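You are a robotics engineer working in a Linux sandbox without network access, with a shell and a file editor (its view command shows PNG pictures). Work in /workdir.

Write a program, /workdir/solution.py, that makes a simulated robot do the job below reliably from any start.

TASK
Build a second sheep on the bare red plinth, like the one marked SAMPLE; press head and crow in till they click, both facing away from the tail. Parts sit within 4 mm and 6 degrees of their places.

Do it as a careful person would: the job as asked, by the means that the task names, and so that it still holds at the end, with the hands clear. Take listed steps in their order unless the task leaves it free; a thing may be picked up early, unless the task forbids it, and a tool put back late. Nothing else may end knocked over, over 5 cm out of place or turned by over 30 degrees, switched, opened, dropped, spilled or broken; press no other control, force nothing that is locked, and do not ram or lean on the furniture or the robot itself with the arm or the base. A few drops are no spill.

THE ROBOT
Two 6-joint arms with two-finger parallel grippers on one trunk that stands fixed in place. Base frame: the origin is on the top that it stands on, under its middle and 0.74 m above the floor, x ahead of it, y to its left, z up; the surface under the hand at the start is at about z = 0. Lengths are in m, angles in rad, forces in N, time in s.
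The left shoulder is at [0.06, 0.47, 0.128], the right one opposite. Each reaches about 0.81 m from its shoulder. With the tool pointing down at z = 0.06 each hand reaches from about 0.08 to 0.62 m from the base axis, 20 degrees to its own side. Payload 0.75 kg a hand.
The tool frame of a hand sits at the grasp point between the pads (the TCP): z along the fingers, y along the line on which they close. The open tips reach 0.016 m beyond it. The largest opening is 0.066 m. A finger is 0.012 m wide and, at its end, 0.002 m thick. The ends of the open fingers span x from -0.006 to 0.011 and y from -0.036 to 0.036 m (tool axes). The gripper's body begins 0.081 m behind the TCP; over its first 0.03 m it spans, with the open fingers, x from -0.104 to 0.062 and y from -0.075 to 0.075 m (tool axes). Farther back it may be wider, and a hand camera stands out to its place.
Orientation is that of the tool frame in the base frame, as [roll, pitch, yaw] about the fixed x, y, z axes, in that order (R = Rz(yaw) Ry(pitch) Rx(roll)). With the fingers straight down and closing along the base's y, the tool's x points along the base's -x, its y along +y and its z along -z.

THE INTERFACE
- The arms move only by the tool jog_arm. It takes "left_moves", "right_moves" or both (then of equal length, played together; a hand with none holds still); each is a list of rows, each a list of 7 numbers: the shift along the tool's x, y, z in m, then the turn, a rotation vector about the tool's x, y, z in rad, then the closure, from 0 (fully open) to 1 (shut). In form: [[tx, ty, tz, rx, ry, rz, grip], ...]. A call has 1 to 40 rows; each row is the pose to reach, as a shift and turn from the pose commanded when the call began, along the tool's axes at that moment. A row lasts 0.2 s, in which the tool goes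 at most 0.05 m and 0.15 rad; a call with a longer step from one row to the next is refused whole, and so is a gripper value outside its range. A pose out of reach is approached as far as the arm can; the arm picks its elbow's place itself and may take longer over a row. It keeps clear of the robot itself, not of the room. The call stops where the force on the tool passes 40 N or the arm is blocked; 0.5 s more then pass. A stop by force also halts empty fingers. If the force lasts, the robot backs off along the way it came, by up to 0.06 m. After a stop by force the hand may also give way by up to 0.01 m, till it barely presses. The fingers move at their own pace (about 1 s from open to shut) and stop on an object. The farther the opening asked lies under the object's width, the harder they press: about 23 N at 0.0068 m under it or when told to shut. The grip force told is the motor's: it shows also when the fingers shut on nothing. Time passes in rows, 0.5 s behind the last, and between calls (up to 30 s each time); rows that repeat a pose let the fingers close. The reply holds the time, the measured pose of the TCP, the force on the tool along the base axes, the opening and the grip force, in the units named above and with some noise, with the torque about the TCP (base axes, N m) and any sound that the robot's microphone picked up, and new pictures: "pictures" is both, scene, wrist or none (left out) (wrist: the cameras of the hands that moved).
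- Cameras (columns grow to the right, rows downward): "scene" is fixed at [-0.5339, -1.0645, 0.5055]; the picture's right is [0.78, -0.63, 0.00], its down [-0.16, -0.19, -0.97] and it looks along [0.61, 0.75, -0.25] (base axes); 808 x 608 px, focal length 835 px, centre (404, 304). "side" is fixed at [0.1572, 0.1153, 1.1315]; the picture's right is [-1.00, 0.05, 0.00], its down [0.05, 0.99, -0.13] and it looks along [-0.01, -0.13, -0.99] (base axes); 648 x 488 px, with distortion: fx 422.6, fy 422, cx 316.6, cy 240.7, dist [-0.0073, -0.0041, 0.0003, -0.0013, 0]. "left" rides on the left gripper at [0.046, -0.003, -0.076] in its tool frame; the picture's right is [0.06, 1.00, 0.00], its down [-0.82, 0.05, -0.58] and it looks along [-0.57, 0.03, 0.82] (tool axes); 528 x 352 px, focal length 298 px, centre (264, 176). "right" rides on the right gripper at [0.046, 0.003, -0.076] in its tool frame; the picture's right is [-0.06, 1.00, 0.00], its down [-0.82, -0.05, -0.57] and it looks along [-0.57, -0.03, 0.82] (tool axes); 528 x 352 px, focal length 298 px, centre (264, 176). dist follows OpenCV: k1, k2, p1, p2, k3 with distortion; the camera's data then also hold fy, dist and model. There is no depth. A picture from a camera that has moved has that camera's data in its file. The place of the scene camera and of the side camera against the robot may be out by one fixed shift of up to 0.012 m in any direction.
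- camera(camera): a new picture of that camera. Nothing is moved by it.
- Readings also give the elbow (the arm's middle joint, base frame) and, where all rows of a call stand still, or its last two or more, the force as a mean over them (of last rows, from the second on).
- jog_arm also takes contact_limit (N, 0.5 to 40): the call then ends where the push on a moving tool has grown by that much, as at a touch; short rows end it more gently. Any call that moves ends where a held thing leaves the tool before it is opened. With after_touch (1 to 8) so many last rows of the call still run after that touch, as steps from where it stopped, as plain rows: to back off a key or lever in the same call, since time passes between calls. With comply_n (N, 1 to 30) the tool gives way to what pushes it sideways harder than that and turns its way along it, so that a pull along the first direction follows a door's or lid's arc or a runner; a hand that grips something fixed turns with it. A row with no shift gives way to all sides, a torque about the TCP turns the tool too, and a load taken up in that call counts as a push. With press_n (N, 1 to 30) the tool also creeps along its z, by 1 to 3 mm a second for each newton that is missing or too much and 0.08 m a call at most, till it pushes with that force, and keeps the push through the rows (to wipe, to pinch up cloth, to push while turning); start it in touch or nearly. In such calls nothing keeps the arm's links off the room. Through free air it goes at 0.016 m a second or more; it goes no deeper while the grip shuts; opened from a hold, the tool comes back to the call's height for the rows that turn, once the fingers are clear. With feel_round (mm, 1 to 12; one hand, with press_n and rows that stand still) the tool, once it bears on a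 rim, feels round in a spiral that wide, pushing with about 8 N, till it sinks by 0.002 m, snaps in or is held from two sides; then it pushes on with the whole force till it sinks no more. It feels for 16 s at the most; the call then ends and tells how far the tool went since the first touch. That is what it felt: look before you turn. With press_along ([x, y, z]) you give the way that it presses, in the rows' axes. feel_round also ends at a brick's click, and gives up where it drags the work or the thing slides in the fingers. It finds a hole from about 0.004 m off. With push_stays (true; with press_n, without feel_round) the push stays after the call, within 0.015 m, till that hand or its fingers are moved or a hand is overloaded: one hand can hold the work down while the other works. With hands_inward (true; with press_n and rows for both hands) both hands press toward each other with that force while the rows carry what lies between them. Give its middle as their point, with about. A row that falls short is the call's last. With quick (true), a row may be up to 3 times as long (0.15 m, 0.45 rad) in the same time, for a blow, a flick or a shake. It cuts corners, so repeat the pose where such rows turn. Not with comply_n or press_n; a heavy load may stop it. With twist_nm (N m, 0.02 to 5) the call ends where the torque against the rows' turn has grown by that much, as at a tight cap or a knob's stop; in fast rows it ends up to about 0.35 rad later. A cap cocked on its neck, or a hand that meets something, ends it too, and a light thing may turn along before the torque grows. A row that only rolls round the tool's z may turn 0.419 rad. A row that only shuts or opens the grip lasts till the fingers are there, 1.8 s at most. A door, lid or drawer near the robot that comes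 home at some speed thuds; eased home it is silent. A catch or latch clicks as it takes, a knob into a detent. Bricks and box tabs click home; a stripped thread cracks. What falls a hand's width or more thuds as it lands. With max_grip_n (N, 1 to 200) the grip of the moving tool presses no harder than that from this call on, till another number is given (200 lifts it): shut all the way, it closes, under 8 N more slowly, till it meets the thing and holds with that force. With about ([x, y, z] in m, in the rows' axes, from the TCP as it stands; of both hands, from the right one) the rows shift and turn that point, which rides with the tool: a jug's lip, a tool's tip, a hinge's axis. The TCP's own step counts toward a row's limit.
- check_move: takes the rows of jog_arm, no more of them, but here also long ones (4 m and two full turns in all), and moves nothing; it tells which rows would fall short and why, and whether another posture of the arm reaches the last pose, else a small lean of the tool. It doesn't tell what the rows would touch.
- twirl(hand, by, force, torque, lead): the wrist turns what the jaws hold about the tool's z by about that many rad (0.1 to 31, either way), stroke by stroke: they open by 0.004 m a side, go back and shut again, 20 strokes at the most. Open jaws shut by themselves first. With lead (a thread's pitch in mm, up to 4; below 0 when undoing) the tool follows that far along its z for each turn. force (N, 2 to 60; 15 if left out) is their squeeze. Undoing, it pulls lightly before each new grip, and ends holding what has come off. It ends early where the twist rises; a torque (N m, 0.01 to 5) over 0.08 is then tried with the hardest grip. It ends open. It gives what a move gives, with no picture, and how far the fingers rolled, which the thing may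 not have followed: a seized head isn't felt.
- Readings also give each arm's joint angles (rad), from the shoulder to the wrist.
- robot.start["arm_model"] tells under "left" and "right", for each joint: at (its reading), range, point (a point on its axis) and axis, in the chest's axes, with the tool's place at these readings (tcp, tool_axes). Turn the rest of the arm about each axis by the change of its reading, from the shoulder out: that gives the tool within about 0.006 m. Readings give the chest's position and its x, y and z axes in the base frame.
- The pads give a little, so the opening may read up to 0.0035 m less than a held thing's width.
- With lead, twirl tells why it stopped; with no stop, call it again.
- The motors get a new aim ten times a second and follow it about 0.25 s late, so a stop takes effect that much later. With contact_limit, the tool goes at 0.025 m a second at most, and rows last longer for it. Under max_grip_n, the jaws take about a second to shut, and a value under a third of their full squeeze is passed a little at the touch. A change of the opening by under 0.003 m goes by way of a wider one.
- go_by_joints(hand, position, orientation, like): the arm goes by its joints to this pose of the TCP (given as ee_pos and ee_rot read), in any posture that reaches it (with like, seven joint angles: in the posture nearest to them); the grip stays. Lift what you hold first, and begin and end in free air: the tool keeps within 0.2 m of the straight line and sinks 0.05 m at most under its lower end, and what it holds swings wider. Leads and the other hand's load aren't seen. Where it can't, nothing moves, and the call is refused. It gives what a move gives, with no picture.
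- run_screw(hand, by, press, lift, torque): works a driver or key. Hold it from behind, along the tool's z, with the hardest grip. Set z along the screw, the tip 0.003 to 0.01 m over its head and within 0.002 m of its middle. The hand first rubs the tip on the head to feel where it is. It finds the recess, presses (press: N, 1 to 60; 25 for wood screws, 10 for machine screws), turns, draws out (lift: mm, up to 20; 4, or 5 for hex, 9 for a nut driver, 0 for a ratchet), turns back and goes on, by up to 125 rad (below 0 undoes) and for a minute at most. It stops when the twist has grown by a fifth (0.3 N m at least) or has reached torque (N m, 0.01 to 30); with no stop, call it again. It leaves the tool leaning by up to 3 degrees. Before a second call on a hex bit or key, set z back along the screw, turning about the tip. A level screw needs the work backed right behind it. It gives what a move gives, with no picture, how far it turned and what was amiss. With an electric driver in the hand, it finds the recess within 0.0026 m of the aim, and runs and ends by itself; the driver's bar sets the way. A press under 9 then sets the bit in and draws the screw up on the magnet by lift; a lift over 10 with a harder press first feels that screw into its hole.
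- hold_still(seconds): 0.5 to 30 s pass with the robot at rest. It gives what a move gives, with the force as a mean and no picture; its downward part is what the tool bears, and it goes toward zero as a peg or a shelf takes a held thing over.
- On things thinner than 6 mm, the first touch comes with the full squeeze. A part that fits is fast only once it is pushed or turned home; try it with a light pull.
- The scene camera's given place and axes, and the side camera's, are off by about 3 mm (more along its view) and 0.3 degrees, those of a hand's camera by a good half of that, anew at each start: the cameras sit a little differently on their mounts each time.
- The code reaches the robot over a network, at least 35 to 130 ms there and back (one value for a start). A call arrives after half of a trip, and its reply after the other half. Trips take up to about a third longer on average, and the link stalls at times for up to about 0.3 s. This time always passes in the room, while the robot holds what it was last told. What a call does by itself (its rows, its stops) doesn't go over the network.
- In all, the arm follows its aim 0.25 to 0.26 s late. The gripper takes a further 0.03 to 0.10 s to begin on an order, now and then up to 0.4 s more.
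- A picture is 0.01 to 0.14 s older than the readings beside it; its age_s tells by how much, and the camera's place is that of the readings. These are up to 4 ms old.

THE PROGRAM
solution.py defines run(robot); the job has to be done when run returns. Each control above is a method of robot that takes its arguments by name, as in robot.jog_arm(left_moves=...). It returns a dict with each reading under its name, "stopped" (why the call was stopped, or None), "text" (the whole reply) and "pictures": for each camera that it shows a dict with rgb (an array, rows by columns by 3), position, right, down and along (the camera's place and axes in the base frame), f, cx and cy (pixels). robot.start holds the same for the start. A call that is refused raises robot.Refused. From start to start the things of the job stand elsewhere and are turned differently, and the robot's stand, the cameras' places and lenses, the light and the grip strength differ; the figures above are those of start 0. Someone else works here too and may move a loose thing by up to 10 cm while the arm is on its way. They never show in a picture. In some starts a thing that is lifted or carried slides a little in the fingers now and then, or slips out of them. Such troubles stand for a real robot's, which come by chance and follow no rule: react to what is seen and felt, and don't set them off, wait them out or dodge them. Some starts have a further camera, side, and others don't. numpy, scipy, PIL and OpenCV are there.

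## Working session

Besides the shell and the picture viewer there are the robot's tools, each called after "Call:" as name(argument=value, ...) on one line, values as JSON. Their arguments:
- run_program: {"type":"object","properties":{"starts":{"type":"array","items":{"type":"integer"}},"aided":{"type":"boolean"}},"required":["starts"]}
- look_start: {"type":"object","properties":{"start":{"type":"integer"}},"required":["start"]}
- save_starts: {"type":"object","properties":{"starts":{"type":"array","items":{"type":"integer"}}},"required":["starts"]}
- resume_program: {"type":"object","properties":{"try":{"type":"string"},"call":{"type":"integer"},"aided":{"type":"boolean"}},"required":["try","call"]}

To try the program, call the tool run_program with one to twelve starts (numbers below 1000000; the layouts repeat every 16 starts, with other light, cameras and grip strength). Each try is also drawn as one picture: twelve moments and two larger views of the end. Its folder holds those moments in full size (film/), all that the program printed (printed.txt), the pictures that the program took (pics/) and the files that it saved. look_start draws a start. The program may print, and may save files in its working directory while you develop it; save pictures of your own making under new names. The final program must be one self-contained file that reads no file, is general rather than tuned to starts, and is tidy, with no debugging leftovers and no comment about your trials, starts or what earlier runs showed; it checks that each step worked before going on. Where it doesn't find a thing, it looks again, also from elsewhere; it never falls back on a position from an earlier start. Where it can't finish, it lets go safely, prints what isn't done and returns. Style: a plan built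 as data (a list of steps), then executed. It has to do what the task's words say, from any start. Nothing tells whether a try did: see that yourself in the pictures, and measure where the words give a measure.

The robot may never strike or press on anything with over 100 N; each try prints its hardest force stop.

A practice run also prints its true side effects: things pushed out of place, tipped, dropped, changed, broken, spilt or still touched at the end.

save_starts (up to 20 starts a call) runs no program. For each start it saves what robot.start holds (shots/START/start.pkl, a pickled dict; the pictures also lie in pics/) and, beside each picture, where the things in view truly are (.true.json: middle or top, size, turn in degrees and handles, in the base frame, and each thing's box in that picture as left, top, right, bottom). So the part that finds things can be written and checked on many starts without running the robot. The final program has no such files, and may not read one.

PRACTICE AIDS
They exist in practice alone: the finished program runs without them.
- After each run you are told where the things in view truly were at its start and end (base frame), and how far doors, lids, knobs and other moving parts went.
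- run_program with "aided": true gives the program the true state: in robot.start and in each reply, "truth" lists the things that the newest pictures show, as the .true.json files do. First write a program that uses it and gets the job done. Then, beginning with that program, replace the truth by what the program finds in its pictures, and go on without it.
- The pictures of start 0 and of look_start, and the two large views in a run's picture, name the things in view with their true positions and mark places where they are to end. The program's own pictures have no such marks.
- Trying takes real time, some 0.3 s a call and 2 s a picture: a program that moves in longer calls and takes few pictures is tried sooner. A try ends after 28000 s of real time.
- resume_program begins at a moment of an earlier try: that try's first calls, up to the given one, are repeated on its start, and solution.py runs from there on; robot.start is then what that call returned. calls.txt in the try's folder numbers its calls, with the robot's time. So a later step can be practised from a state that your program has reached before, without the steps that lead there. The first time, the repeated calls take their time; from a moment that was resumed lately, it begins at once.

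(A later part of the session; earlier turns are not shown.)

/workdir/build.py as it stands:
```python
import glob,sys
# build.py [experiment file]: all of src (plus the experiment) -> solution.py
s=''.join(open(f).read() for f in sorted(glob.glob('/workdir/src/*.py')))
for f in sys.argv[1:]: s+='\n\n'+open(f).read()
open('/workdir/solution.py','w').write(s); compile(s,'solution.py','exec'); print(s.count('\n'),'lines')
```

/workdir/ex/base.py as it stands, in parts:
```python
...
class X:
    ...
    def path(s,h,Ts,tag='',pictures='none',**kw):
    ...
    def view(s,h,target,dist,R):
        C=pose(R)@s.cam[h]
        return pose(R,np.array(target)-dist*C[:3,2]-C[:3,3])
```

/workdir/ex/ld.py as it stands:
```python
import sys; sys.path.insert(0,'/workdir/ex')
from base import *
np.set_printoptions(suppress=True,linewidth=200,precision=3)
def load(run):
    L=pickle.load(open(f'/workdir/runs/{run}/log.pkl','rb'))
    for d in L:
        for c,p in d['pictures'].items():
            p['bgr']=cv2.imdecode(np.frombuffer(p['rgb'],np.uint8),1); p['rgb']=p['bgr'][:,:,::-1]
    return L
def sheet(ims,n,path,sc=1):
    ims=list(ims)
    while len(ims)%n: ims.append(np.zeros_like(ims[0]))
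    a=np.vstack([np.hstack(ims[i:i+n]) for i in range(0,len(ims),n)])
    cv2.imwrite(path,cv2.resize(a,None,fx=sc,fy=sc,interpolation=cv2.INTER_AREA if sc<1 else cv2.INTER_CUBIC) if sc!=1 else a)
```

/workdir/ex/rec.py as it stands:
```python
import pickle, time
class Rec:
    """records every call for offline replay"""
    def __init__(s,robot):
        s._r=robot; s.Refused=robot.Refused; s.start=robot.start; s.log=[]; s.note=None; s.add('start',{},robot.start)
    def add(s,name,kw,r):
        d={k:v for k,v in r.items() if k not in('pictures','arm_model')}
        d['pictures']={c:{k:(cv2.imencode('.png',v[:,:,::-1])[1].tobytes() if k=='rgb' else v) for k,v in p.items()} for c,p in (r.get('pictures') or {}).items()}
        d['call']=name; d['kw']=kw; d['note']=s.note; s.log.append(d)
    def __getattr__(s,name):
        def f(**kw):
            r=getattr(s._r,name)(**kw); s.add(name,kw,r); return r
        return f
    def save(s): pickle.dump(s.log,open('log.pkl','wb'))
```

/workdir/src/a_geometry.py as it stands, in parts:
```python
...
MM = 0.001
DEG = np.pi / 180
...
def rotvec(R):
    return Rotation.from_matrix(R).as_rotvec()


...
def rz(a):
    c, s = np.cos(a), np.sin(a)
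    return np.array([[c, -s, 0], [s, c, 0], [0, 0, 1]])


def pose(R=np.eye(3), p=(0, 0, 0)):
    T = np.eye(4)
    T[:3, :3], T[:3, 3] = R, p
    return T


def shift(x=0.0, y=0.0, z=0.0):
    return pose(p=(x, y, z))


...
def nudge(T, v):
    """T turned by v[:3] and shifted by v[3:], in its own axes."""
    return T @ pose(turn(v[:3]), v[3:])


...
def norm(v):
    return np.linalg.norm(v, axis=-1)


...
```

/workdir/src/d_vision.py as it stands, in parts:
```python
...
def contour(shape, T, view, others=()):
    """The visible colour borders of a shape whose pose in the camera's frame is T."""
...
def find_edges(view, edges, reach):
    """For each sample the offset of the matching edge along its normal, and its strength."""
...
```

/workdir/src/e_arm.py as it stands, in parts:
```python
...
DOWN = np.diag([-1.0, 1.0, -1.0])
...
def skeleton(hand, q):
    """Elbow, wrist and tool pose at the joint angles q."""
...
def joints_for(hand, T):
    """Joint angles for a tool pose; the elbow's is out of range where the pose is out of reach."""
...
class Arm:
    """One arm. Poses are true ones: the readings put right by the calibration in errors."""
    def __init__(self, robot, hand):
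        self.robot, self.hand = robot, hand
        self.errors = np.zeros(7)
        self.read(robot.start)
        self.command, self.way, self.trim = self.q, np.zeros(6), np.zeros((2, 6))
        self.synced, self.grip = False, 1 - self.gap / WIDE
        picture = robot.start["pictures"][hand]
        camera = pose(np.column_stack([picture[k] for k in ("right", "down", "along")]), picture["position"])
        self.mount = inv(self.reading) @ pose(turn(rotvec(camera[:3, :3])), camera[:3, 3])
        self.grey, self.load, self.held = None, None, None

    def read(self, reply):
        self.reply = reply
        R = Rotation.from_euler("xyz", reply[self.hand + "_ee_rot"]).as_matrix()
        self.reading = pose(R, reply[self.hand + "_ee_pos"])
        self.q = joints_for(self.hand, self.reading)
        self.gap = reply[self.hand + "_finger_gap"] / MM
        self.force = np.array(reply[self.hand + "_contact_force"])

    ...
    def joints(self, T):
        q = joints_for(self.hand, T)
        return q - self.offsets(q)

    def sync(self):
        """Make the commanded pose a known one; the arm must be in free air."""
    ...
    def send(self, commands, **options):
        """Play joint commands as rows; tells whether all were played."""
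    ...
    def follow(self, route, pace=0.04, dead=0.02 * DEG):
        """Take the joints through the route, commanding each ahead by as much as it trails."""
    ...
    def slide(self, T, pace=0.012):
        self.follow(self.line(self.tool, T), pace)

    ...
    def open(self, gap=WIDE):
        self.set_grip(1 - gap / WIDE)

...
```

```bash
cd /workdir; sed -i 's|self.synced, self.grip = False, 1 - self.gap / WIDE|self.synced, self.grip = False, 0.0|' src/e_arm.py
cat > ex/lib.py <<'E'
import sys,glob,pickle,time; sys.path.insert(0,'/workdir/ex')
from ld import load, sheet
exec(''.join(open(f).read() for f in sorted(glob.glob('/workdir/src/*.py'))))
def rpose(d,h): return pose(Rotation.from_euler('xyz',d[h+'_ee_rot']).as_matrix(),d[h+'_ee_pos'])
def history(L,h='left'):
    cmd=None; out=[]
    for i,d in enumerate(L):
        kw=d['kw']
        if d['call']=='go_by_joints' and kw['hand']==h: cmd=pose(Rotation.from_euler('xyz',kw['orientation']).as_matrix(),kw['position'])
        elif d['call']=='jog_arm' and h+'_moves' in kw:
            r=np.array(kw[h+'_moves'][-1]); cmd=nudge(cmd,np.r_[r[3:6],r[:3]])
            if d['stopped']: cmd=rpose(d,h)
        else: continue
        out.append((i,joints_for(h,cmd),joints_for(h,rpose(d,h)),d))
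    return out
def draw(view,items,sc=1,crop=None,gam=.7,reach=3):
    im=(255*np.clip(view.rgb*.6,0,1)**gam).astype(np.uint8)[:,:,::-1]; im=cv2.resize(im,None,fx=sc,fy=sc,interpolation=cv2.INTER_CUBIC); U=[]
    for sh,T in items:
        e=contour(sh,T,view)
        if not len(e.points): continue
        o,w=find_edges(view,e,reach); U.append(e.pixels)
        for u,a,b in zip(e.pixels,o,w): cv2.circle(im,tuple(np.rint(((u+.5)*sc-.5)*8).astype(int)),6,(0,255,0) if b>.3 and abs(a)<1.3 else (0,0,255),-1,cv2.LINE_AA,3)
    if crop:
        U=np.vstack(U) if U else np.array([[264,176]]); c=(U.min(0)+U.max(0))/2; x,y=np.clip((c-crop/2).astype(int),0,view.size-crop)*sc; im=im[y:y+crop*sc,x:x+crop*sc]
    return np.ascontiguousarray(im)
E
cat > ex/t.py <<'E'
from lib import *
np.set_printoptions(precision=2,formatter={'float':lambda x:f'{x:5.2f}'})
H=history(load('008_start10'))
for (i,c,q,d),(_,c0,q0,d0) in list(zip(H[1:],H))[6:27]:
    print(i,len(d['kw']['left_moves']),f"{d['time']-d0['time']:.1f}",'dc',np.degrees(c-c0).clip(-9,9),'dq',np.degrees(q-q0).clip(-9,9),'e',np.degrees(q-c))
print(d['text'])
E
python ex/t.py
```

```text
21 7 2.2 dc [ 4.88  0.35  9.00  9.00 -6.31  9.00] dq [ 4.96  0.79  9.00  9.00 -5.65  9.00] e [-0.20  0.27 -0.24 -0.08  0.47 -0.44]
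22 1 0.8 dc [-0.39 -2.38  0.09 -0.49 -0.66  0.07] dq [-0.11 -0.03  0.18 -0.23 -0.25  0.38] e [ 0.08  2.62 -0.16  0.18  0.88 -0.13]
23 1 0.8 dc [ 0.00 -0.40 -1.41  0.47 -0.41 -0.73] dq [-0.06 -0.49 -0.75  0.20 -0.82 -0.43] e [ 0.03  2.53  0.50 -0.08  0.46  0.17]
24 1 0.9 dc [ 0.31  2.58  1.34 -0.47  1.21  0.68] dq [ 0.15  0.40  0.30 -0.20  0.75  0.52] e [-0.14  0.35 -0.53  0.19  0.01  0.00]
25 1 0.9 dc [-0.31 -2.18  0.36  0.47 -0.57 -0.68] dq [ 0.06  0.13  0.49  0.12 -0.12 -0.49] e [ 0.23  2.66 -0.40 -0.16  0.46  0.19]
26 1 0.8 dc [-0.13 -0.44 -1.70  0.00 -0.22  0.68] dq [-0.22 -0.58 -0.67  0.14 -0.45 -0.02] e [ 0.14  2.51  0.62 -0.03  0.24 -0.51]
27 1 0.8 dc [ 0.44  2.61  1.34 -0.47  0.79  0.12] dq [ 0.01  0.21  0.63 -0.25  0.29  0.49] e [-0.28  0.11 -0.09  0.19 -0.27 -0.15]
28 2 1.0 dc [ 0.08 -2.42  1.81  0.47 -2.23 -0.80] dq [ 0.08 -0.35  2.09  0.16 -1.72 -0.59] e [-0.28  2.17  0.18 -0.11  0.24  0.07]
29 1 0.9 dc [ 0.00 -0.14  1.53 -0.47 -1.62  0.68] dq [ 0.03 -0.02  1.29 -0.19 -1.50  0.42] e [-0.25  2.29 -0.05  0.16  0.36 -0.20]
30 2 0.9 dc [-0.39 -0.25  1.96  0.47 -1.72 -0.68] dq [ 0.03 -0.28  2.15  0.00 -1.88 -0.31] e [ 0.17  2.26  0.14 -0.31  0.20  0.18]
31 7 2.1 dc [-4.46 -9.00  9.00  0.15 -0.52 -9.00] dq [-4.59 -9.00  9.00  0.48 -0.61 -9.00] e [ 0.04  1.98  0.01  0.02  0.11  0.05]
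32 1 0.8 dc [ 0.38 -0.09  0.13 -0.61  0.53  0.57] dq [ 0.06 -0.10  0.20 -0.35  0.12 -0.01] e [-0.27  1.97  0.07  0.28 -0.30 -0.53]
33 1 0.8 dc [ 0.06 -0.00 -1.16  0.00  0.00  0.14] dq [ 0.03 -0.12 -0.49 -0.12  0.15  0.42] e [-0.31  1.85  0.75  0.16 -0.15 -0.25]
34 1 0.8 dc [ 0.04  1.95  1.29  0.47 -0.57 -0.76] dq [ 0.24  0.14  0.47  0.38 -0.23 -0.54] e [-0.10  0.05 -0.07  0.07  0.19 -0.03]
35 1 0.8 dc [-0.40  0.00 -1.29 -0.47  0.57  0.62] dq [-0.28  0.11 -0.54 -0.17  0.15  0.35] e [ 0.02  0.17  0.68  0.37 -0.23 -0.31]
36 1 0.8 dc [ 0.30 -1.84  1.29 -0.06 -0.57 -0.62] dq [ 0.26  0.02  0.36 -0.50 -0.02 -0.05] e [-0.02  2.02 -0.25 -0.07  0.32  0.26]
37 1 0.8 dc [-0.30 -0.14  0.12  0.53 -0.08 -0.03] dq [-0.23 -0.16  0.39  0.71 -0.24 -0.26] e [ 0.04  2.00  0.02  0.11  0.16  0.04]
38 2 0.9 dc [ 0.30 -0.04  1.32 -0.47 -1.38  0.65] dq [ 0.07 -0.15  1.22 -0.32 -1.21  0.52] e [-0.18  1.88 -0.09  0.26  0.33 -0.10]
39 2 1.0 dc [-0.30  1.96  1.64  0.47 -1.70 -0.62] dq [ 0.13 -0.03  2.00  0.04 -2.14 -0.21] e [ 0.25 -0.10  0.27 -0.16 -0.10  0.31]
40 1 0.8 dc [-0.15  0.17  1.13  0.01 -1.08 -0.08] dq [ 0.02  0.34  0.85 -0.02 -0.88  0.02] e [ 0.42  0.07 -0.02 -0.19  0.10  0.41]
41 2 1.1 dc [ 3.35 -3.10 -4.07  0.02  4.55  9.00] dq [ 2.84 -1.31 -2.96  0.24  3.91  9.00] e [-0.09  1.86  1.09  0.03 -0.54 -0.23]
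time: 47.1
left_ee_pos: [0.2968, 0.1916, 0.2403]
left_ee_rot: [-3.137, 0.004, -2.487]
left_contact_force: [-0.1, -1.0, -6.4]
left_torque: [-0.24, -0.25, 0.03]
left_finger_gap: 0.066
left_finger_force: 0.0
left_joint angles: [0.867, 0.017, 0.0, 1.51, -0.003, 1.609, 1.52]
left_elbow: [0.1021, 0.421, 0.4269]
right_ee_pos: [0.3277, -0.4695, 0.3123]
right_ee_rot: [3.138, 0.002, 3.141]
right_contact_force: [1.8, -0.1, 0.6]
right_torque: [0.0, 0.0, 0.0]
right_finger_gap: 0.066
right_finger_force: 0.1
right_joint angles: [-0.002, -0.269, 0.0, 1.573, 0.003, 1.836, 0.0]
right_elbow: [0.0381, -0.4699, 0.4331]
left joints allow a turn about the tool's z of: [4.538, -1.396]
chest position: [-0.0001, 0.0, 0.128]
chest axes: [[1.0, 0.0, 0.0], [0.0, 1.0, 0.0], [0.0, 0.0, 1.0]]
```

```bash
cd /workdir; cat > ex/t.py <<'E'
from lib import *
np.set_printoptions(precision=2,formatter={'float':lambda x:f'{x:5.2f}'})
for run,rng in(('006_start11',range(47,53)),('005_start11',range(28,60))):
    L=load(run)
    for i in rng:
        d,d0=L[i],L[i-1]; c,c0,q,q0=[joints_for('left',T) for T in(d['cmd']['left'],d0['cmd']['left'],rpose(d,'left'),rpose(d0,'left'))]
        print(i,f"{d['time']-d0['time']:.1f}",'dc',np.degrees(c-c0).clip(-9,9),'dq',np.degrees(q-q0).clip(-9,9),'e',np.degrees(q-c))
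L=load('008_start10'); print(np.degrees([joints_for('right',rpose(d,'right')) for d in L[10:] if 'time' in d]).std(0))
E
python ex/t.py
```

```text
47 4.0 dc [-5.32  8.61 -7.98  9.00  9.00 -9.00] dq [-5.29  7.11 -7.58  9.00  9.00 -9.00] e [ 0.19 -0.00  0.71 -0.34  0.03  0.40]
48 0.9 dc [ 0.00  0.00  0.00  0.00  0.00  0.00] dq [ 0.06  0.01 -0.03 -0.08 -0.06  0.06] e [ 0.24  0.01  0.68 -0.41 -0.04  0.46]
49 1.2 dc [ 0.00  0.00  0.00  0.00  0.00  0.00] dq [-0.05  0.04 -0.07  0.08  0.11 -0.06] e [ 0.19  0.05  0.61 -0.34  0.07  0.41]
50 1.0 dc [ 0.00  0.00  0.00  0.00  0.00  0.00] dq [ 0.02 -0.03 -0.00  0.01 -0.13  0.02] e [ 0.21  0.02  0.61 -0.33 -0.05  0.43]
51 1.0 dc [ 0.00  0.00  0.00  0.00  0.00  0.00] dq [-0.04  0.03 -0.05  0.08  0.11 -0.05] e [ 0.17  0.05  0.55 -0.25  0.06  0.38]
52 1.6 dc [ 0.00  0.00  0.00  0.00  0.00  0.00] dq [ 0.04 -0.00 -0.02 -0.08 -0.07  0.05] e [ 0.21  0.05  0.54 -0.33 -0.01  0.43]
28 3.4 dc [-5.86  2.91  1.58 -9.00 -9.00 -9.00] dq [-5.64  0.51  1.93 -9.00 -9.00 -9.00] e [-0.15  2.96 -3.02  0.27  2.09 -0.51]
29 0.8 dc [ 0.13  0.07 -0.09  0.02  0.06  0.11] dq [-0.01 -0.01  0.06 -0.00 -0.05  0.00] e [-0.29  2.88 -2.87  0.24  1.99 -0.62]
30 0.8 dc [ 0.13  0.07 -0.09  0.02  0.06  0.11] dq [ 0.02  0.07 -0.06  0.06  0.08 -0.04] e [-0.40  2.88 -2.83  0.28  2.01 -0.77]
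31 0.7 dc [ 0.13  0.07 -0.09  0.02  0.06  0.11] dq [ 0.15  0.09  0.05 -0.03  0.03  0.07] e [-0.38  2.90 -2.69  0.23  1.98 -0.82]
32 0.8 dc [ 0.13  0.07 -0.10  0.02  0.06  0.11] dq [ 0.05  0.05 -0.05  0.01  0.01  0.04] e [-0.46  2.88 -2.64  0.22  1.93 -0.89]
33 0.8 dc [ 0.26  0.13 -0.19  0.04  0.12  0.23] dq [ 0.24  0.10 -0.02  0.04  0.08  0.14] e [-0.47  2.85 -2.47  0.22  1.89 -0.97]
34 0.8 dc [-0.13 -0.07  0.10 -0.02 -0.06 -0.11] dq [ 0.01  0.02  0.02  0.00 -0.03  0.02] e [-0.33  2.94 -2.55  0.24  1.92 -0.84]
35 0.7 dc [-0.13 -0.07  0.10 -0.02 -0.06 -0.11] dq [-0.00  0.02 -0.03 -0.00  0.01 -0.01] e [-0.21  3.02 -2.67  0.26  1.99 -0.73]
36 0.8 dc [-0.13 -0.07  0.10 -0.02 -0.06 -0.11] dq [-0.03  0.01  0.01 -0.01 -0.02 -0.02] e [-0.11  3.10 -2.76  0.28  2.02 -0.64]
37 0.8 dc [-0.13 -0.07  0.09 -0.02 -0.06 -0.11] dq [-0.19 -0.01  0.05 -0.02 -0.06 -0.06] e [-0.17  3.16 -2.81  0.29  2.02 -0.58]
38 0.8 dc [-0.26 -0.13  0.19 -0.04 -0.12 -0.23] dq [-0.20 -0.02  0.01  0.00  0.02 -0.14] e [-0.12  3.27 -2.98  0.33  2.16 -0.50]
39 0.8 dc [ 0.05 -0.17  0.24  0.01 -0.06  0.06] dq [ 0.00  0.09  0.07 -0.04 -0.01 -0.00] e [-0.16  3.53 -3.16  0.28  2.21 -0.56]
40 0.7 dc [ 0.05 -0.17  0.24  0.01 -0.06  0.06] dq [ 0.01 -0.05  0.27 -0.03 -0.04  0.07] e [-0.20  3.65 -3.13  0.24  2.22 -0.56]
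41 0.8 dc [ 0.05 -0.17  0.24  0.01 -0.06  0.06] dq [ 0.02  0.05  0.18 -0.03 -0.05 -0.08] e [-0.23  3.87 -3.20  0.20  2.23 -0.71]
42 0.8 dc [ 0.05 -0.17  0.24  0.01 -0.06  0.06] dq [-0.02 -0.03  0.33  0.04 -0.21 -0.00] e [-0.30  4.00 -3.11  0.24  2.08 -0.77]
43 0.8 dc [ 0.10 -0.34  0.48  0.01 -0.11  0.13] dq [ 0.06  0.05  0.31  0.03 -0.00  0.16] e [-0.34  4.40 -3.28  0.26  2.19 -0.75]
44 0.8 dc [-0.05  0.17 -0.24 -0.01  0.06 -0.06] dq [ 0.10 -0.11  0.15 -0.07 -0.14  0.01] e [-0.18  4.12 -2.89  0.20  1.99 -0.68]
45 0.7 dc [-0.05  0.17 -0.24 -0.01  0.06 -0.06] dq [-0.01 -0.01  0.01 -0.00 -0.01 -0.01] e [-0.14  3.94 -2.64  0.20  1.93 -0.62]
46 0.8 dc [-0.05  0.17 -0.24 -0.01  0.06 -0.06] dq [ 0.00 -0.01 -0.01  0.00  0.02 -0.00] e [-0.09  3.77 -2.41  0.21  1.89 -0.56]
47 0.8 dc [-0.05  0.17 -0.24 -0.01  0.06 -0.06] dq [-0.01  0.04 -0.14  0.02  0.12  0.08] e [-0.05  3.63 -2.30  0.24  1.95 -0.42]
48 0.8 dc [-0.10  0.34 -0.49 -0.01  0.12 -0.13] dq [-0.01 -0.03 -0.35 -0.04  0.09  0.00] e [ 0.04  3.26 -2.16  0.21  1.92 -0.29]
49 0.7 dc [ 0.00 -0.05 -0.13  0.00  0.17 -0.04] dq [-0.09  0.08 -0.38 -0.00  0.20 -0.16] e [-0.05  3.38 -2.41  0.21  1.95 -0.41]
50 0.8 dc [ 0.00 -0.05 -0.13  0.00  0.17 -0.04] dq [-0.02 -0.06  0.04 -0.02  0.09 -0.02] e [-0.07  3.37 -2.24  0.19  1.87 -0.39]
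51 0.8 dc [ 0.00 -0.05 -0.13  0.00  0.17 -0.04] dq [ 0.02  0.04 -0.19  0.01  0.16 -0.02] e [-0.05  3.45 -2.30  0.19  1.85 -0.36]
52 0.8 dc [ 0.00 -0.04 -0.13  0.00  0.17 -0.04] dq [-0.00  0.02 -0.19  0.00  0.16 -0.04] e [-0.05  3.52 -2.35  0.19  1.84 -0.36]
53 0.7 dc [ 0.00 -0.09 -0.27  0.01  0.34 -0.09] dq [-0.06 -0.01 -0.16 -0.00  0.37 -0.20] e [-0.11  3.60 -2.24  0.18  1.87 -0.47]
54 0.8 dc [ 0.00  0.04  0.13 -0.00 -0.17  0.04] dq [ 0.02 -0.00 -0.06 -0.03 -0.00  0.11] e [-0.10  3.55 -2.44  0.15  2.04 -0.40]
55 0.8 dc [ 0.00  0.04  0.13 -0.00 -0.17  0.04] dq [ 0.00 -0.00 -0.01  0.00  0.02 -0.00] e [-0.10  3.50 -2.59  0.15  2.23 -0.45]
56 0.8 dc [ 0.00  0.04  0.13 -0.00 -0.17  0.04] dq [ 0.02 -0.01 -0.01  0.03 -0.13  0.00] e [-0.08  3.45 -2.73  0.19  2.27 -0.49]
57 0.8 dc [ 0.00  0.05  0.13 -0.00 -0.17  0.04] dq [-0.02  0.05 -0.05  0.01 -0.09 -0.02] e [-0.10  3.45 -2.91  0.20  2.35 -0.56]
58 0.7 dc [ 0.00  0.09  0.26 -0.01 -0.34  0.09] dq [-0.00  0.00  0.01 -0.06 -0.11  0.00] e [-0.10  3.37 -3.17  0.14  2.59 -0.64]
59 1.2 dc [ 0.00 -1.70 -8.47 -0.01  9.00 -2.55] dq [ 0.01 -0.11 -7.72  0.01  9.00 -2.26] e [-0.09  4.96 -2.41  0.17  1.88 -0.36]
[ 0.04  0.16  0.05  0.02  0.03  0.03]
```

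```bash
cd /workdir; cat > ex/t.py <<'E'
from lib import *
np.set_printoptions(precision=2,formatter={'float':lambda x:f'{x:5.2f}'})
def jac(q):
    T=skeleton('left',q)[2]; J=[]
    for j in range(6):
        P=skeleton('left',q+np.eye(6)[j]*1e-6)[2]; J.append(np.r_[P[:3,3]-T[:3,3],rotvec(P[:3,:3]@T[:3,:3].T)]/1e-6)
    return np.array(J).T
for run in('008_start10','008_start6'):
    H=history(load(run))[7:]
    E=np.array([np.degrees(q-c) for i,c,q,d in H]); W=np.array([np.r_[d['left_contact_force'],d['left_torque']] for *_,d in H]); TAU=np.array([jac(q).T@w for (i,c,q,d),w in zip(H,W)])
    for j in range(6):
        A=np.c_[E[:,j],np.ones(len(E))]; c=np.linalg.lstsq(A,TAU[:,j],rcond=None)[0]; print(j,c,'res Nm',(TAU[:,j]-A@c).std().round(3),'res deg',((TAU[:,j]-A@c).std()/abs(c[0])).round(2),'r',np.corrcoef(E[:,j],TAU[:,j])[0,1].round(2))
    if run=='008_start10':
        for k in range(0,17): print(H[k][0],E[k],TAU[k])
    Q=np.array([np.array(d['left_joint angles'])[[0,1,3,4,5,6]]*[-1,1,1,-1,1,-1]-q for i,c,q,d in H]); print('joint vs ik',np.degrees(Q.mean(0)),np.degrees(Q.std(0)))
    X=np.array([jac(q)@(q-c) for i,c,q,d in H])
E
python ex/t.py
```

```text
0 [ 0.79  0.05] res Nm 0.219 res deg 0.28 r 0.56
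1 [ 0.67 -1.00] res Nm 1.054 res deg 1.58 r 0.53
2 [ 4.34 -2.03] res Nm 1.687 res deg 0.39 r 0.73
3 [ 0.03  0.02] res Nm 0.137 res deg 4.21 r 0.04
4 [-0.86 -0.93] res Nm 1.443 res deg 1.69 r -0.18
5 [ 0.06  0.00] res Nm 0.027 res deg 0.44 r 0.5
21 [-0.20  0.27 -0.24 -0.08  0.47 -0.44] [ 0.05 -1.63 -1.65 -0.04 -0.23 -0.04]
22 [ 0.08  2.62 -0.16  0.18  0.88 -0.13] [ 0.17  1.73  1.60  0.08  0.57 -0.02]
23 [ 0.03  2.53  0.50 -0.08  0.46  0.17] [ 0.06  2.39  1.27 -0.02 -0.04  0.06]
24 [-0.14  0.35 -0.53  0.19  0.01  0.00] [-0.01 -0.82 -0.19  0.08  0.10 -0.04]
25 [ 0.23  2.66 -0.40 -0.16  0.46  0.19] [ 0.26 -0.38 -4.21  0.11 -3.17  0.02]
26 [ 0.14  2.51  0.62 -0.03  0.24 -0.51] [ 0.22  2.49  1.48  0.10 -0.18  0.02]
27 [-0.28  0.11 -0.09  0.19 -0.27 -0.15] [ 0.33 -1.62 -1.52  0.19 -0.60  0.05]
28 [-0.28  2.17  0.18 -0.11  0.24  0.07] [-0.12 -0.56 -4.38 -0.17 -3.17  0.01]
29 [-0.25  2.29 -0.05  0.16  0.36 -0.20] [-0.30 -0.83 -4.28 -0.11 -2.89 -0.06]
30 [ 0.17  2.26  0.14 -0.31  0.20  0.18] [ 0.66 -0.99 -4.35  0.23 -2.81 -0.00]
31 [ 0.04  1.98  0.01  0.02  0.11  0.05] [ 0.24 -0.23 -3.66  0.10 -2.31  0.03]
32 [-0.27  1.97  0.07  0.28 -0.30 -0.53] [-0.27 -0.38 -3.71 -0.09 -2.56 -0.01]
33 [-0.31  1.85  0.75  0.16 -0.15 -0.25] [-0.38  1.91  1.75 -0.19 -0.15 -0.04]
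34 [-0.10  0.05 -0.07  0.07  0.19 -0.03] [ 0.30 -1.46 -1.41  0.10  0.11  0.01]
35 [ 0.02  0.17  0.68  0.37 -0.23 -0.31] [ 0.29  1.03  3.72  0.14  1.83 -0.07]
36 [-0.02  2.02 -0.25 -0.07  0.32  0.26] [-0.13  0.02 -3.26 -0.02 -2.20  0.05]
37 [ 0.04  2.00  0.02  0.11  0.16  0.04] [ 0.20 -0.26 -3.58  0.09 -2.18  0.02]
joint vs ik [ 0.00 -0.01 -0.03 -0.02  0.02  0.07] [ 0.04  0.04  0.06  0.05  0.06  0.05]
0 [ 0.94 -0.05] res Nm 0.24 res deg 0.26 r 0.56
1 [ 0.31 -0.34] res Nm 1.026 res deg 3.31 r 0.28
2 [ 4.03 -2.16] res Nm 1.505 res deg 0.37 r 0.8
3 [-0.07 -0.02] res Nm 0.136 res deg 2.02 r -0.09
4 [-1.89 -0.83] res Nm 1.344 res deg 0.71 r -0.48
5 [ 0.06 -0.00] res Nm 0.029 res deg 0.47 r 0.5
joint vs ik [ 0.00 -0.00 -0.01 -0.03  0.02  0.05] [ 0.04  0.05  0.07  0.05  0.07  0.06]
```

```bash
cd /workdir; cat > ex/e4.py <<'E'
def run(robot):
    robot=Rec(robot); t0=time.time()
    try:
        L,R=Arm(robot,'left'),Arm(robot,'right'); rng=np.random.default_rng(1); L.sync()
        T=pose(rz(-.5)@DOWN,(.3,.14,.2)); robot.note='go'; L.follow([L.joints(shift(z=.03)@T)]); L.slide(T); c=L.command.copy(); C=skeleton('left',c)[2]
        robot.note='hold'
        for k in range(3): L.send([c])
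        robot.note='again'
        for k in range(5):
            L.send([joints_for('left',shift(z=z*MM)@C) for z in(15,30,30,20,10,5,0)])
        robot.note='againx'
        for k in range(6):
            D=shift(*rng.uniform(-3,3,3)*MM)@C; L.send([joints_for('left',shift(z=z*MM)@D) for z in(15,30,30,20,10,5,0)])
        robot.note='againj'
        for k in range(6):
            d=joints_for('left',shift(*rng.uniform(-3,3,3)*MM)@C); L.send([d+np.array([-1,-3,2,-1,-1,1])*DEG*s for s in(.6,1,1,.7,.4,.2,.1,0)])
        for j,band in((0,.4),(1,2),(2,1.1),(4,.5)):
            robot.note=f'ramp{j}'; e=np.eye(6)[j]*DEG; d=L.command.copy()
            for s in(1,-1):
                d=d+s*e*(band+.5); L.send([d]*3)
                for k in range(7): d=d+s*e*.06; L.send([d]*2)
        robot.note='dither'
        for k in range(6):
            d=joints_for('left',shift(*rng.uniform(-3,3,3)*MM)@C); L.send([d+np.array([.5,1.6,-1,.6,.6,.6])*DEG*s for s in(1,1,-.85,-.85,.72,.72,-.6,-.6,.5,.5,-.4,-.4,.25,-.1,0)])
    finally:
        robot.save(); print('wall',time.time()-t0)
E
python build.py ex/rec.py ex/e4.py
```

```text
724 lines
```

Call:
run_program(starts=[10], aided=true)

```text
start 10: the program ran to its end; ended at 130 s after 93 calls; force stops 0; side effects: none; picture: runs/009_start10/film.png
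truly, at the start (base frame, m): red drilled plinth middle [0.154, 0.084, 0.02], turned 0.0 degrees; black dowel leg middle [0.249, 0.316, 0.048], turned -90.0 degrees; black dowel leg middle [0.301, 0.316, 0.048], turned -90.0 degrees; black dowel leg middle [0.249, 0.264, 0.048], turned -90.0 degrees; black dowel leg middle [0.301, 0.264, 0.048], turned -90.0 degrees; woolly sheep body middle [0.442, 0.113, 0.03], turned -87.0 degrees; black sheep head middle [0.427, -0.09, 0.018], turned 96.0 degrees; wooden crow middle [0.286, 0.072, 0.009], turned 85.0 degrees; cracked chimney middle [0.315, -0.455, 0.062], turned -90.0 degrees; yellow acorn finial middle [0.274, -0.354, 0.175], turned -90.0 degrees; yellow acorn finial middle [0.367, -0.3, 0.175], turned -90.0 degrees; round lantern roof middle [0.305, -0.3, 0.189], turned -90.0 degrees; white chimney middle [0.305, -0.3, 0.086], turned -90.0 degrees; scrap tray middle [0.325, -0.59, 0.015], turned -90.0 degrees; yellow acorn finial middle [0.274, -0.246, 0.175], turned -90.0 degrees; black candle lantern middle [0.305, -0.3, 0.084], turned -90.0 degrees
truly, at the end (base frame, m): red drilled plinth middle [0.154, 0.084, 0.02], turned 0.0 degrees; black dowel leg middle [0.249, 0.316, 0.048], turned -90.0 degrees; black dowel leg middle [0.301, 0.316, 0.048], turned -90.0 degrees; black dowel leg middle [0.249, 0.264, 0.048], turned -90.0 degrees; black dowel leg middle [0.301, 0.264, 0.048], turned -90.0 degrees; woolly sheep body middle [0.442, 0.113, 0.03], turned -87.0 degrees; black sheep head middle [0.427, -0.09, 0.018], turned 96.0 degrees; wooden crow middle [0.286, 0.072, 0.009], turned 85.0 degrees; cracked chimney middle [0.315, -0.455, 0.062], turned -90.0 degrees; yellow acorn finial middle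 [0.274, -0.354, 0.175], turned -90.0 degrees; yellow acorn finial middle [0.367, -0.3, 0.175], turned -90.0 degrees; round lantern roof middle [0.305, -0.3, 0.189], turned -90.0 degrees; white chimney middle [0.305, -0.3, 0.086], turned -90.0 degrees; scrap tray middle [0.325, -0.59, 0.015], turned -90.0 degrees; yellow acorn finial middle [0.274, -0.246, 0.175], turned -90.0 degrees; black candle lantern middle [0.305, -0.3, 0.084], turned -90.0 degrees
wall 114.03077983856201
```

```bash
cd /workdir; cat > ex/t.py <<'E'
from lib import *
np.set_printoptions(precision=2,formatter={'float':lambda x:f'{x:5.2f}'})
H=history(load('009_start10')); rq=lambda d:np.array(d['left_joint angles'])[[0,1,3,4,5,6]]*[-1,1,1,-1,1,-1]
last=None
for (i,c,q,d),(_,c0,q0,d0) in list(zip(H[1:],H)):
    n=d['note']; P=lambda q:skeleton('left',q)[2][:3,3]*1e3
    if n.startswith('ramp'):
        j=int(n[4]); 
        if abs(c[j]-c0[j])>.2*DEG: print(); print(n,f'e={np.degrees(rq(d)-c)[j]:.2f}',end=' | ')
        else: print(f"{np.degrees(rq(d)-rq(d0))[j]:5.2f}/{norm(P(q)-P(q0)):.1f}",end=' ')
    else: print('\n',n,'e',np.degrees(rq(d)-c),'tip',P(q)-P(c),'F',d['left_contact_force'],end='')
E
python ex/t.py
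```

```text
 go e [ 0.18  0.54  0.35 -0.07  0.40 -0.37] tip [ 0.18  1.70 -5.90] F [-7.7, 9.1, -4.8]
 go e [ 0.10  2.20 -0.07 -0.14  0.26  0.08] tip [ 1.85 -1.91 -15.36] F [8.5, -11.4, 4.4]
 hold e [ 0.10  2.20  0.04 -0.14  0.26  0.08] tip [ 1.75 -1.71 -15.46] F [8.8, -11.5, 3.7]
 hold e [ 0.10  2.20  0.04 -0.14  0.15  0.08] tip [ 1.65 -1.61 -15.46] F [7.6, -10.6, 2.7]
 hold e [ 0.10  2.08  0.04 -0.14  0.15  0.08] tip [ 1.55 -1.61 -15.36] F [8.1, -10.7, 3.7]
 again e [ 0.10  2.08 -0.47 -0.08  0.55  0.08] tip [ 1.65 -2.21 -12.46] F [8.9, -10.7, 4.5]
 again e [-0.01  2.03 -0.36 -0.08  0.38  0.08] tip [ 1.65 -2.31 -12.66] F [8.1, -9.4, 3.5]
 again e [-0.01  2.03  0.16 -0.08  0.15  0.08] tip [ 0.95 -1.41 -14.56] F [8.3, -11.6, 3.1]
 again e [-0.01  1.91 -0.07 -0.08  0.15  0.08] tip [ 1.45 -1.91 -13.36] F [7.1, -9.6, 4.8]
 again e [-0.01  1.91 -0.07 -0.08  0.26  0.08] tip [ 1.35 -1.71 -13.06] F [6.8, -10.5, 4.2]
 againx e [-0.02  2.04 -0.11 -0.07  0.41  0.07] tip [ 0.48 -2.21 -13.72] F [8.2, -10.5, 3.2]
 againx e [-0.00  1.13 -0.19 -0.07  0.36  0.09] tip [ 0.36 -0.98 -7.20] F [3.9, -6.0, 4.6]
 againx e [ 0.03  1.31  0.00 -0.07  0.28  0.13] tip [ 0.39 -0.76 -8.85] F [5.7, -7.2, 4.8]
 againx e [ 0.19  2.08  0.14 -0.09  0.17  0.29] tip [ 1.89 -0.83 -14.78] F [8.9, -10.7, 4.3]
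 againx e [-0.04  1.78 -0.12 -0.08  0.21  0.17] tip [ 0.98 -2.14 -11.98] F [6.0, -8.9, 4.1]
 againx e [ 0.09  1.07  0.07 -0.09  0.27  0.30] tip [ 0.53  0.19 -7.97] F [5.4, -6.8, 5.3]
 againj e [ 0.03 -0.00  1.04 -0.26 -0.15  0.41] tip [-2.57  1.92 -4.96] F [-6.3, 9.0, -4.8]
 againj e [-0.02 -0.07  1.21 -0.26 -0.53  0.24] tip [-2.43  1.08 -5.94] F [-7.4, 8.7, -6.7]
 againj e [-0.16  0.09  0.92 -0.23 -0.33  0.45] tip [-2.62  0.85 -5.70] F [-7.1, 8.8, -6.5]
 againj e [-0.09  0.14  0.92 -0.26 -0.33  0.40] tip [-2.31  0.83 -5.48] F [-6.5, 9.5, -6.3]
 againj e [-0.12  0.04  0.98 -0.26 -0.29  0.38] tip [-2.74  0.80 -4.70] F [-6.3, 9.2, -5.4]
 againj e [-0.15 -0.00  0.80 -0.24 -0.13  0.23] tip [-3.31  0.82 -4.36] F [-7.4, 9.5, -5.6]
ramp0 e=-0.36 |  0.00/0.1  0.17/1.4  0.00/0.1  0.23/1.1  0.00/0.1  0.40/1.9  0.00/0.1 
ramp0 e=0.23 | -0.11/0.4 -0.17/1.4  0.00/0.1 -0.11/0.9  0.00/0.1 -0.11/0.5  0.00/0.1 
ramp1 e=0.02 |  0.11/0.3  0.00/0.2  0.00/0.3  0.46/3.7  0.11/0.3  0.00/0.1  0.00/0.1 
ramp1 e=2.33 |  0.00/0.9 -0.11/0.3  0.00/0.2  0.00/0.3 -0.23/1.2 -0.17/1.5  0.00/0.2 
ramp2 e=0.00 |  0.00/0.2  0.11/0.3  0.00/0.2  0.11/0.2  0.17/1.4  0.00/0.2  0.11/0.3 
ramp2 e=0.89 | -0.17/1.8 -0.11/0.5 -0.11/0.9 -0.11/0.5  0.00/0.6 -0.29/1.4 -0.11/0.4 
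ramp4 e=-0.55 |  0.23/1.0  0.00/0.2  0.06/0.2  0.34/1.0  0.00/0.2  0.00/0.2  0.00/0.3 
ramp4 e=0.14 |  0.00/0.1  0.00/0.2 -0.11/0.1  0.00/0.1  0.00/0.4  0.00/0.2  0.00/0.2 
 dither e [ 0.12  1.17  0.06 -0.09  0.13 -0.01] tip [ 1.32 -0.58 -8.41] F [3.4, -5.2, 4.4]
 dither e [ 0.11  1.04  0.55 -0.14 -0.11 -0.09] tip [-0.32  0.25 -10.67] F [-0.2, -0.2, -0.9]
 dither e [ 0.04  0.99  0.13  0.03  0.18 -0.15] tip [ 0.50 -0.27 -8.00] F [2.5, -2.6, 3.3]
 dither e [-0.02  1.12  0.32 -0.08  0.09  0.18] tip [-0.00 -0.07 -9.47] F [1.1, -0.8, -0.9]
 dither e [-0.04  1.26  0.10 -0.14  0.12 -0.01] tip [-0.33 -1.12 -9.56] F [2.8, -4.1, 1.2]
 dither e [ 0.06  1.02  0.36 -0.08  0.15 -0.14] tip [ 0.03  0.14 -8.67] F [-0.3, 0.2, -0.8]
```

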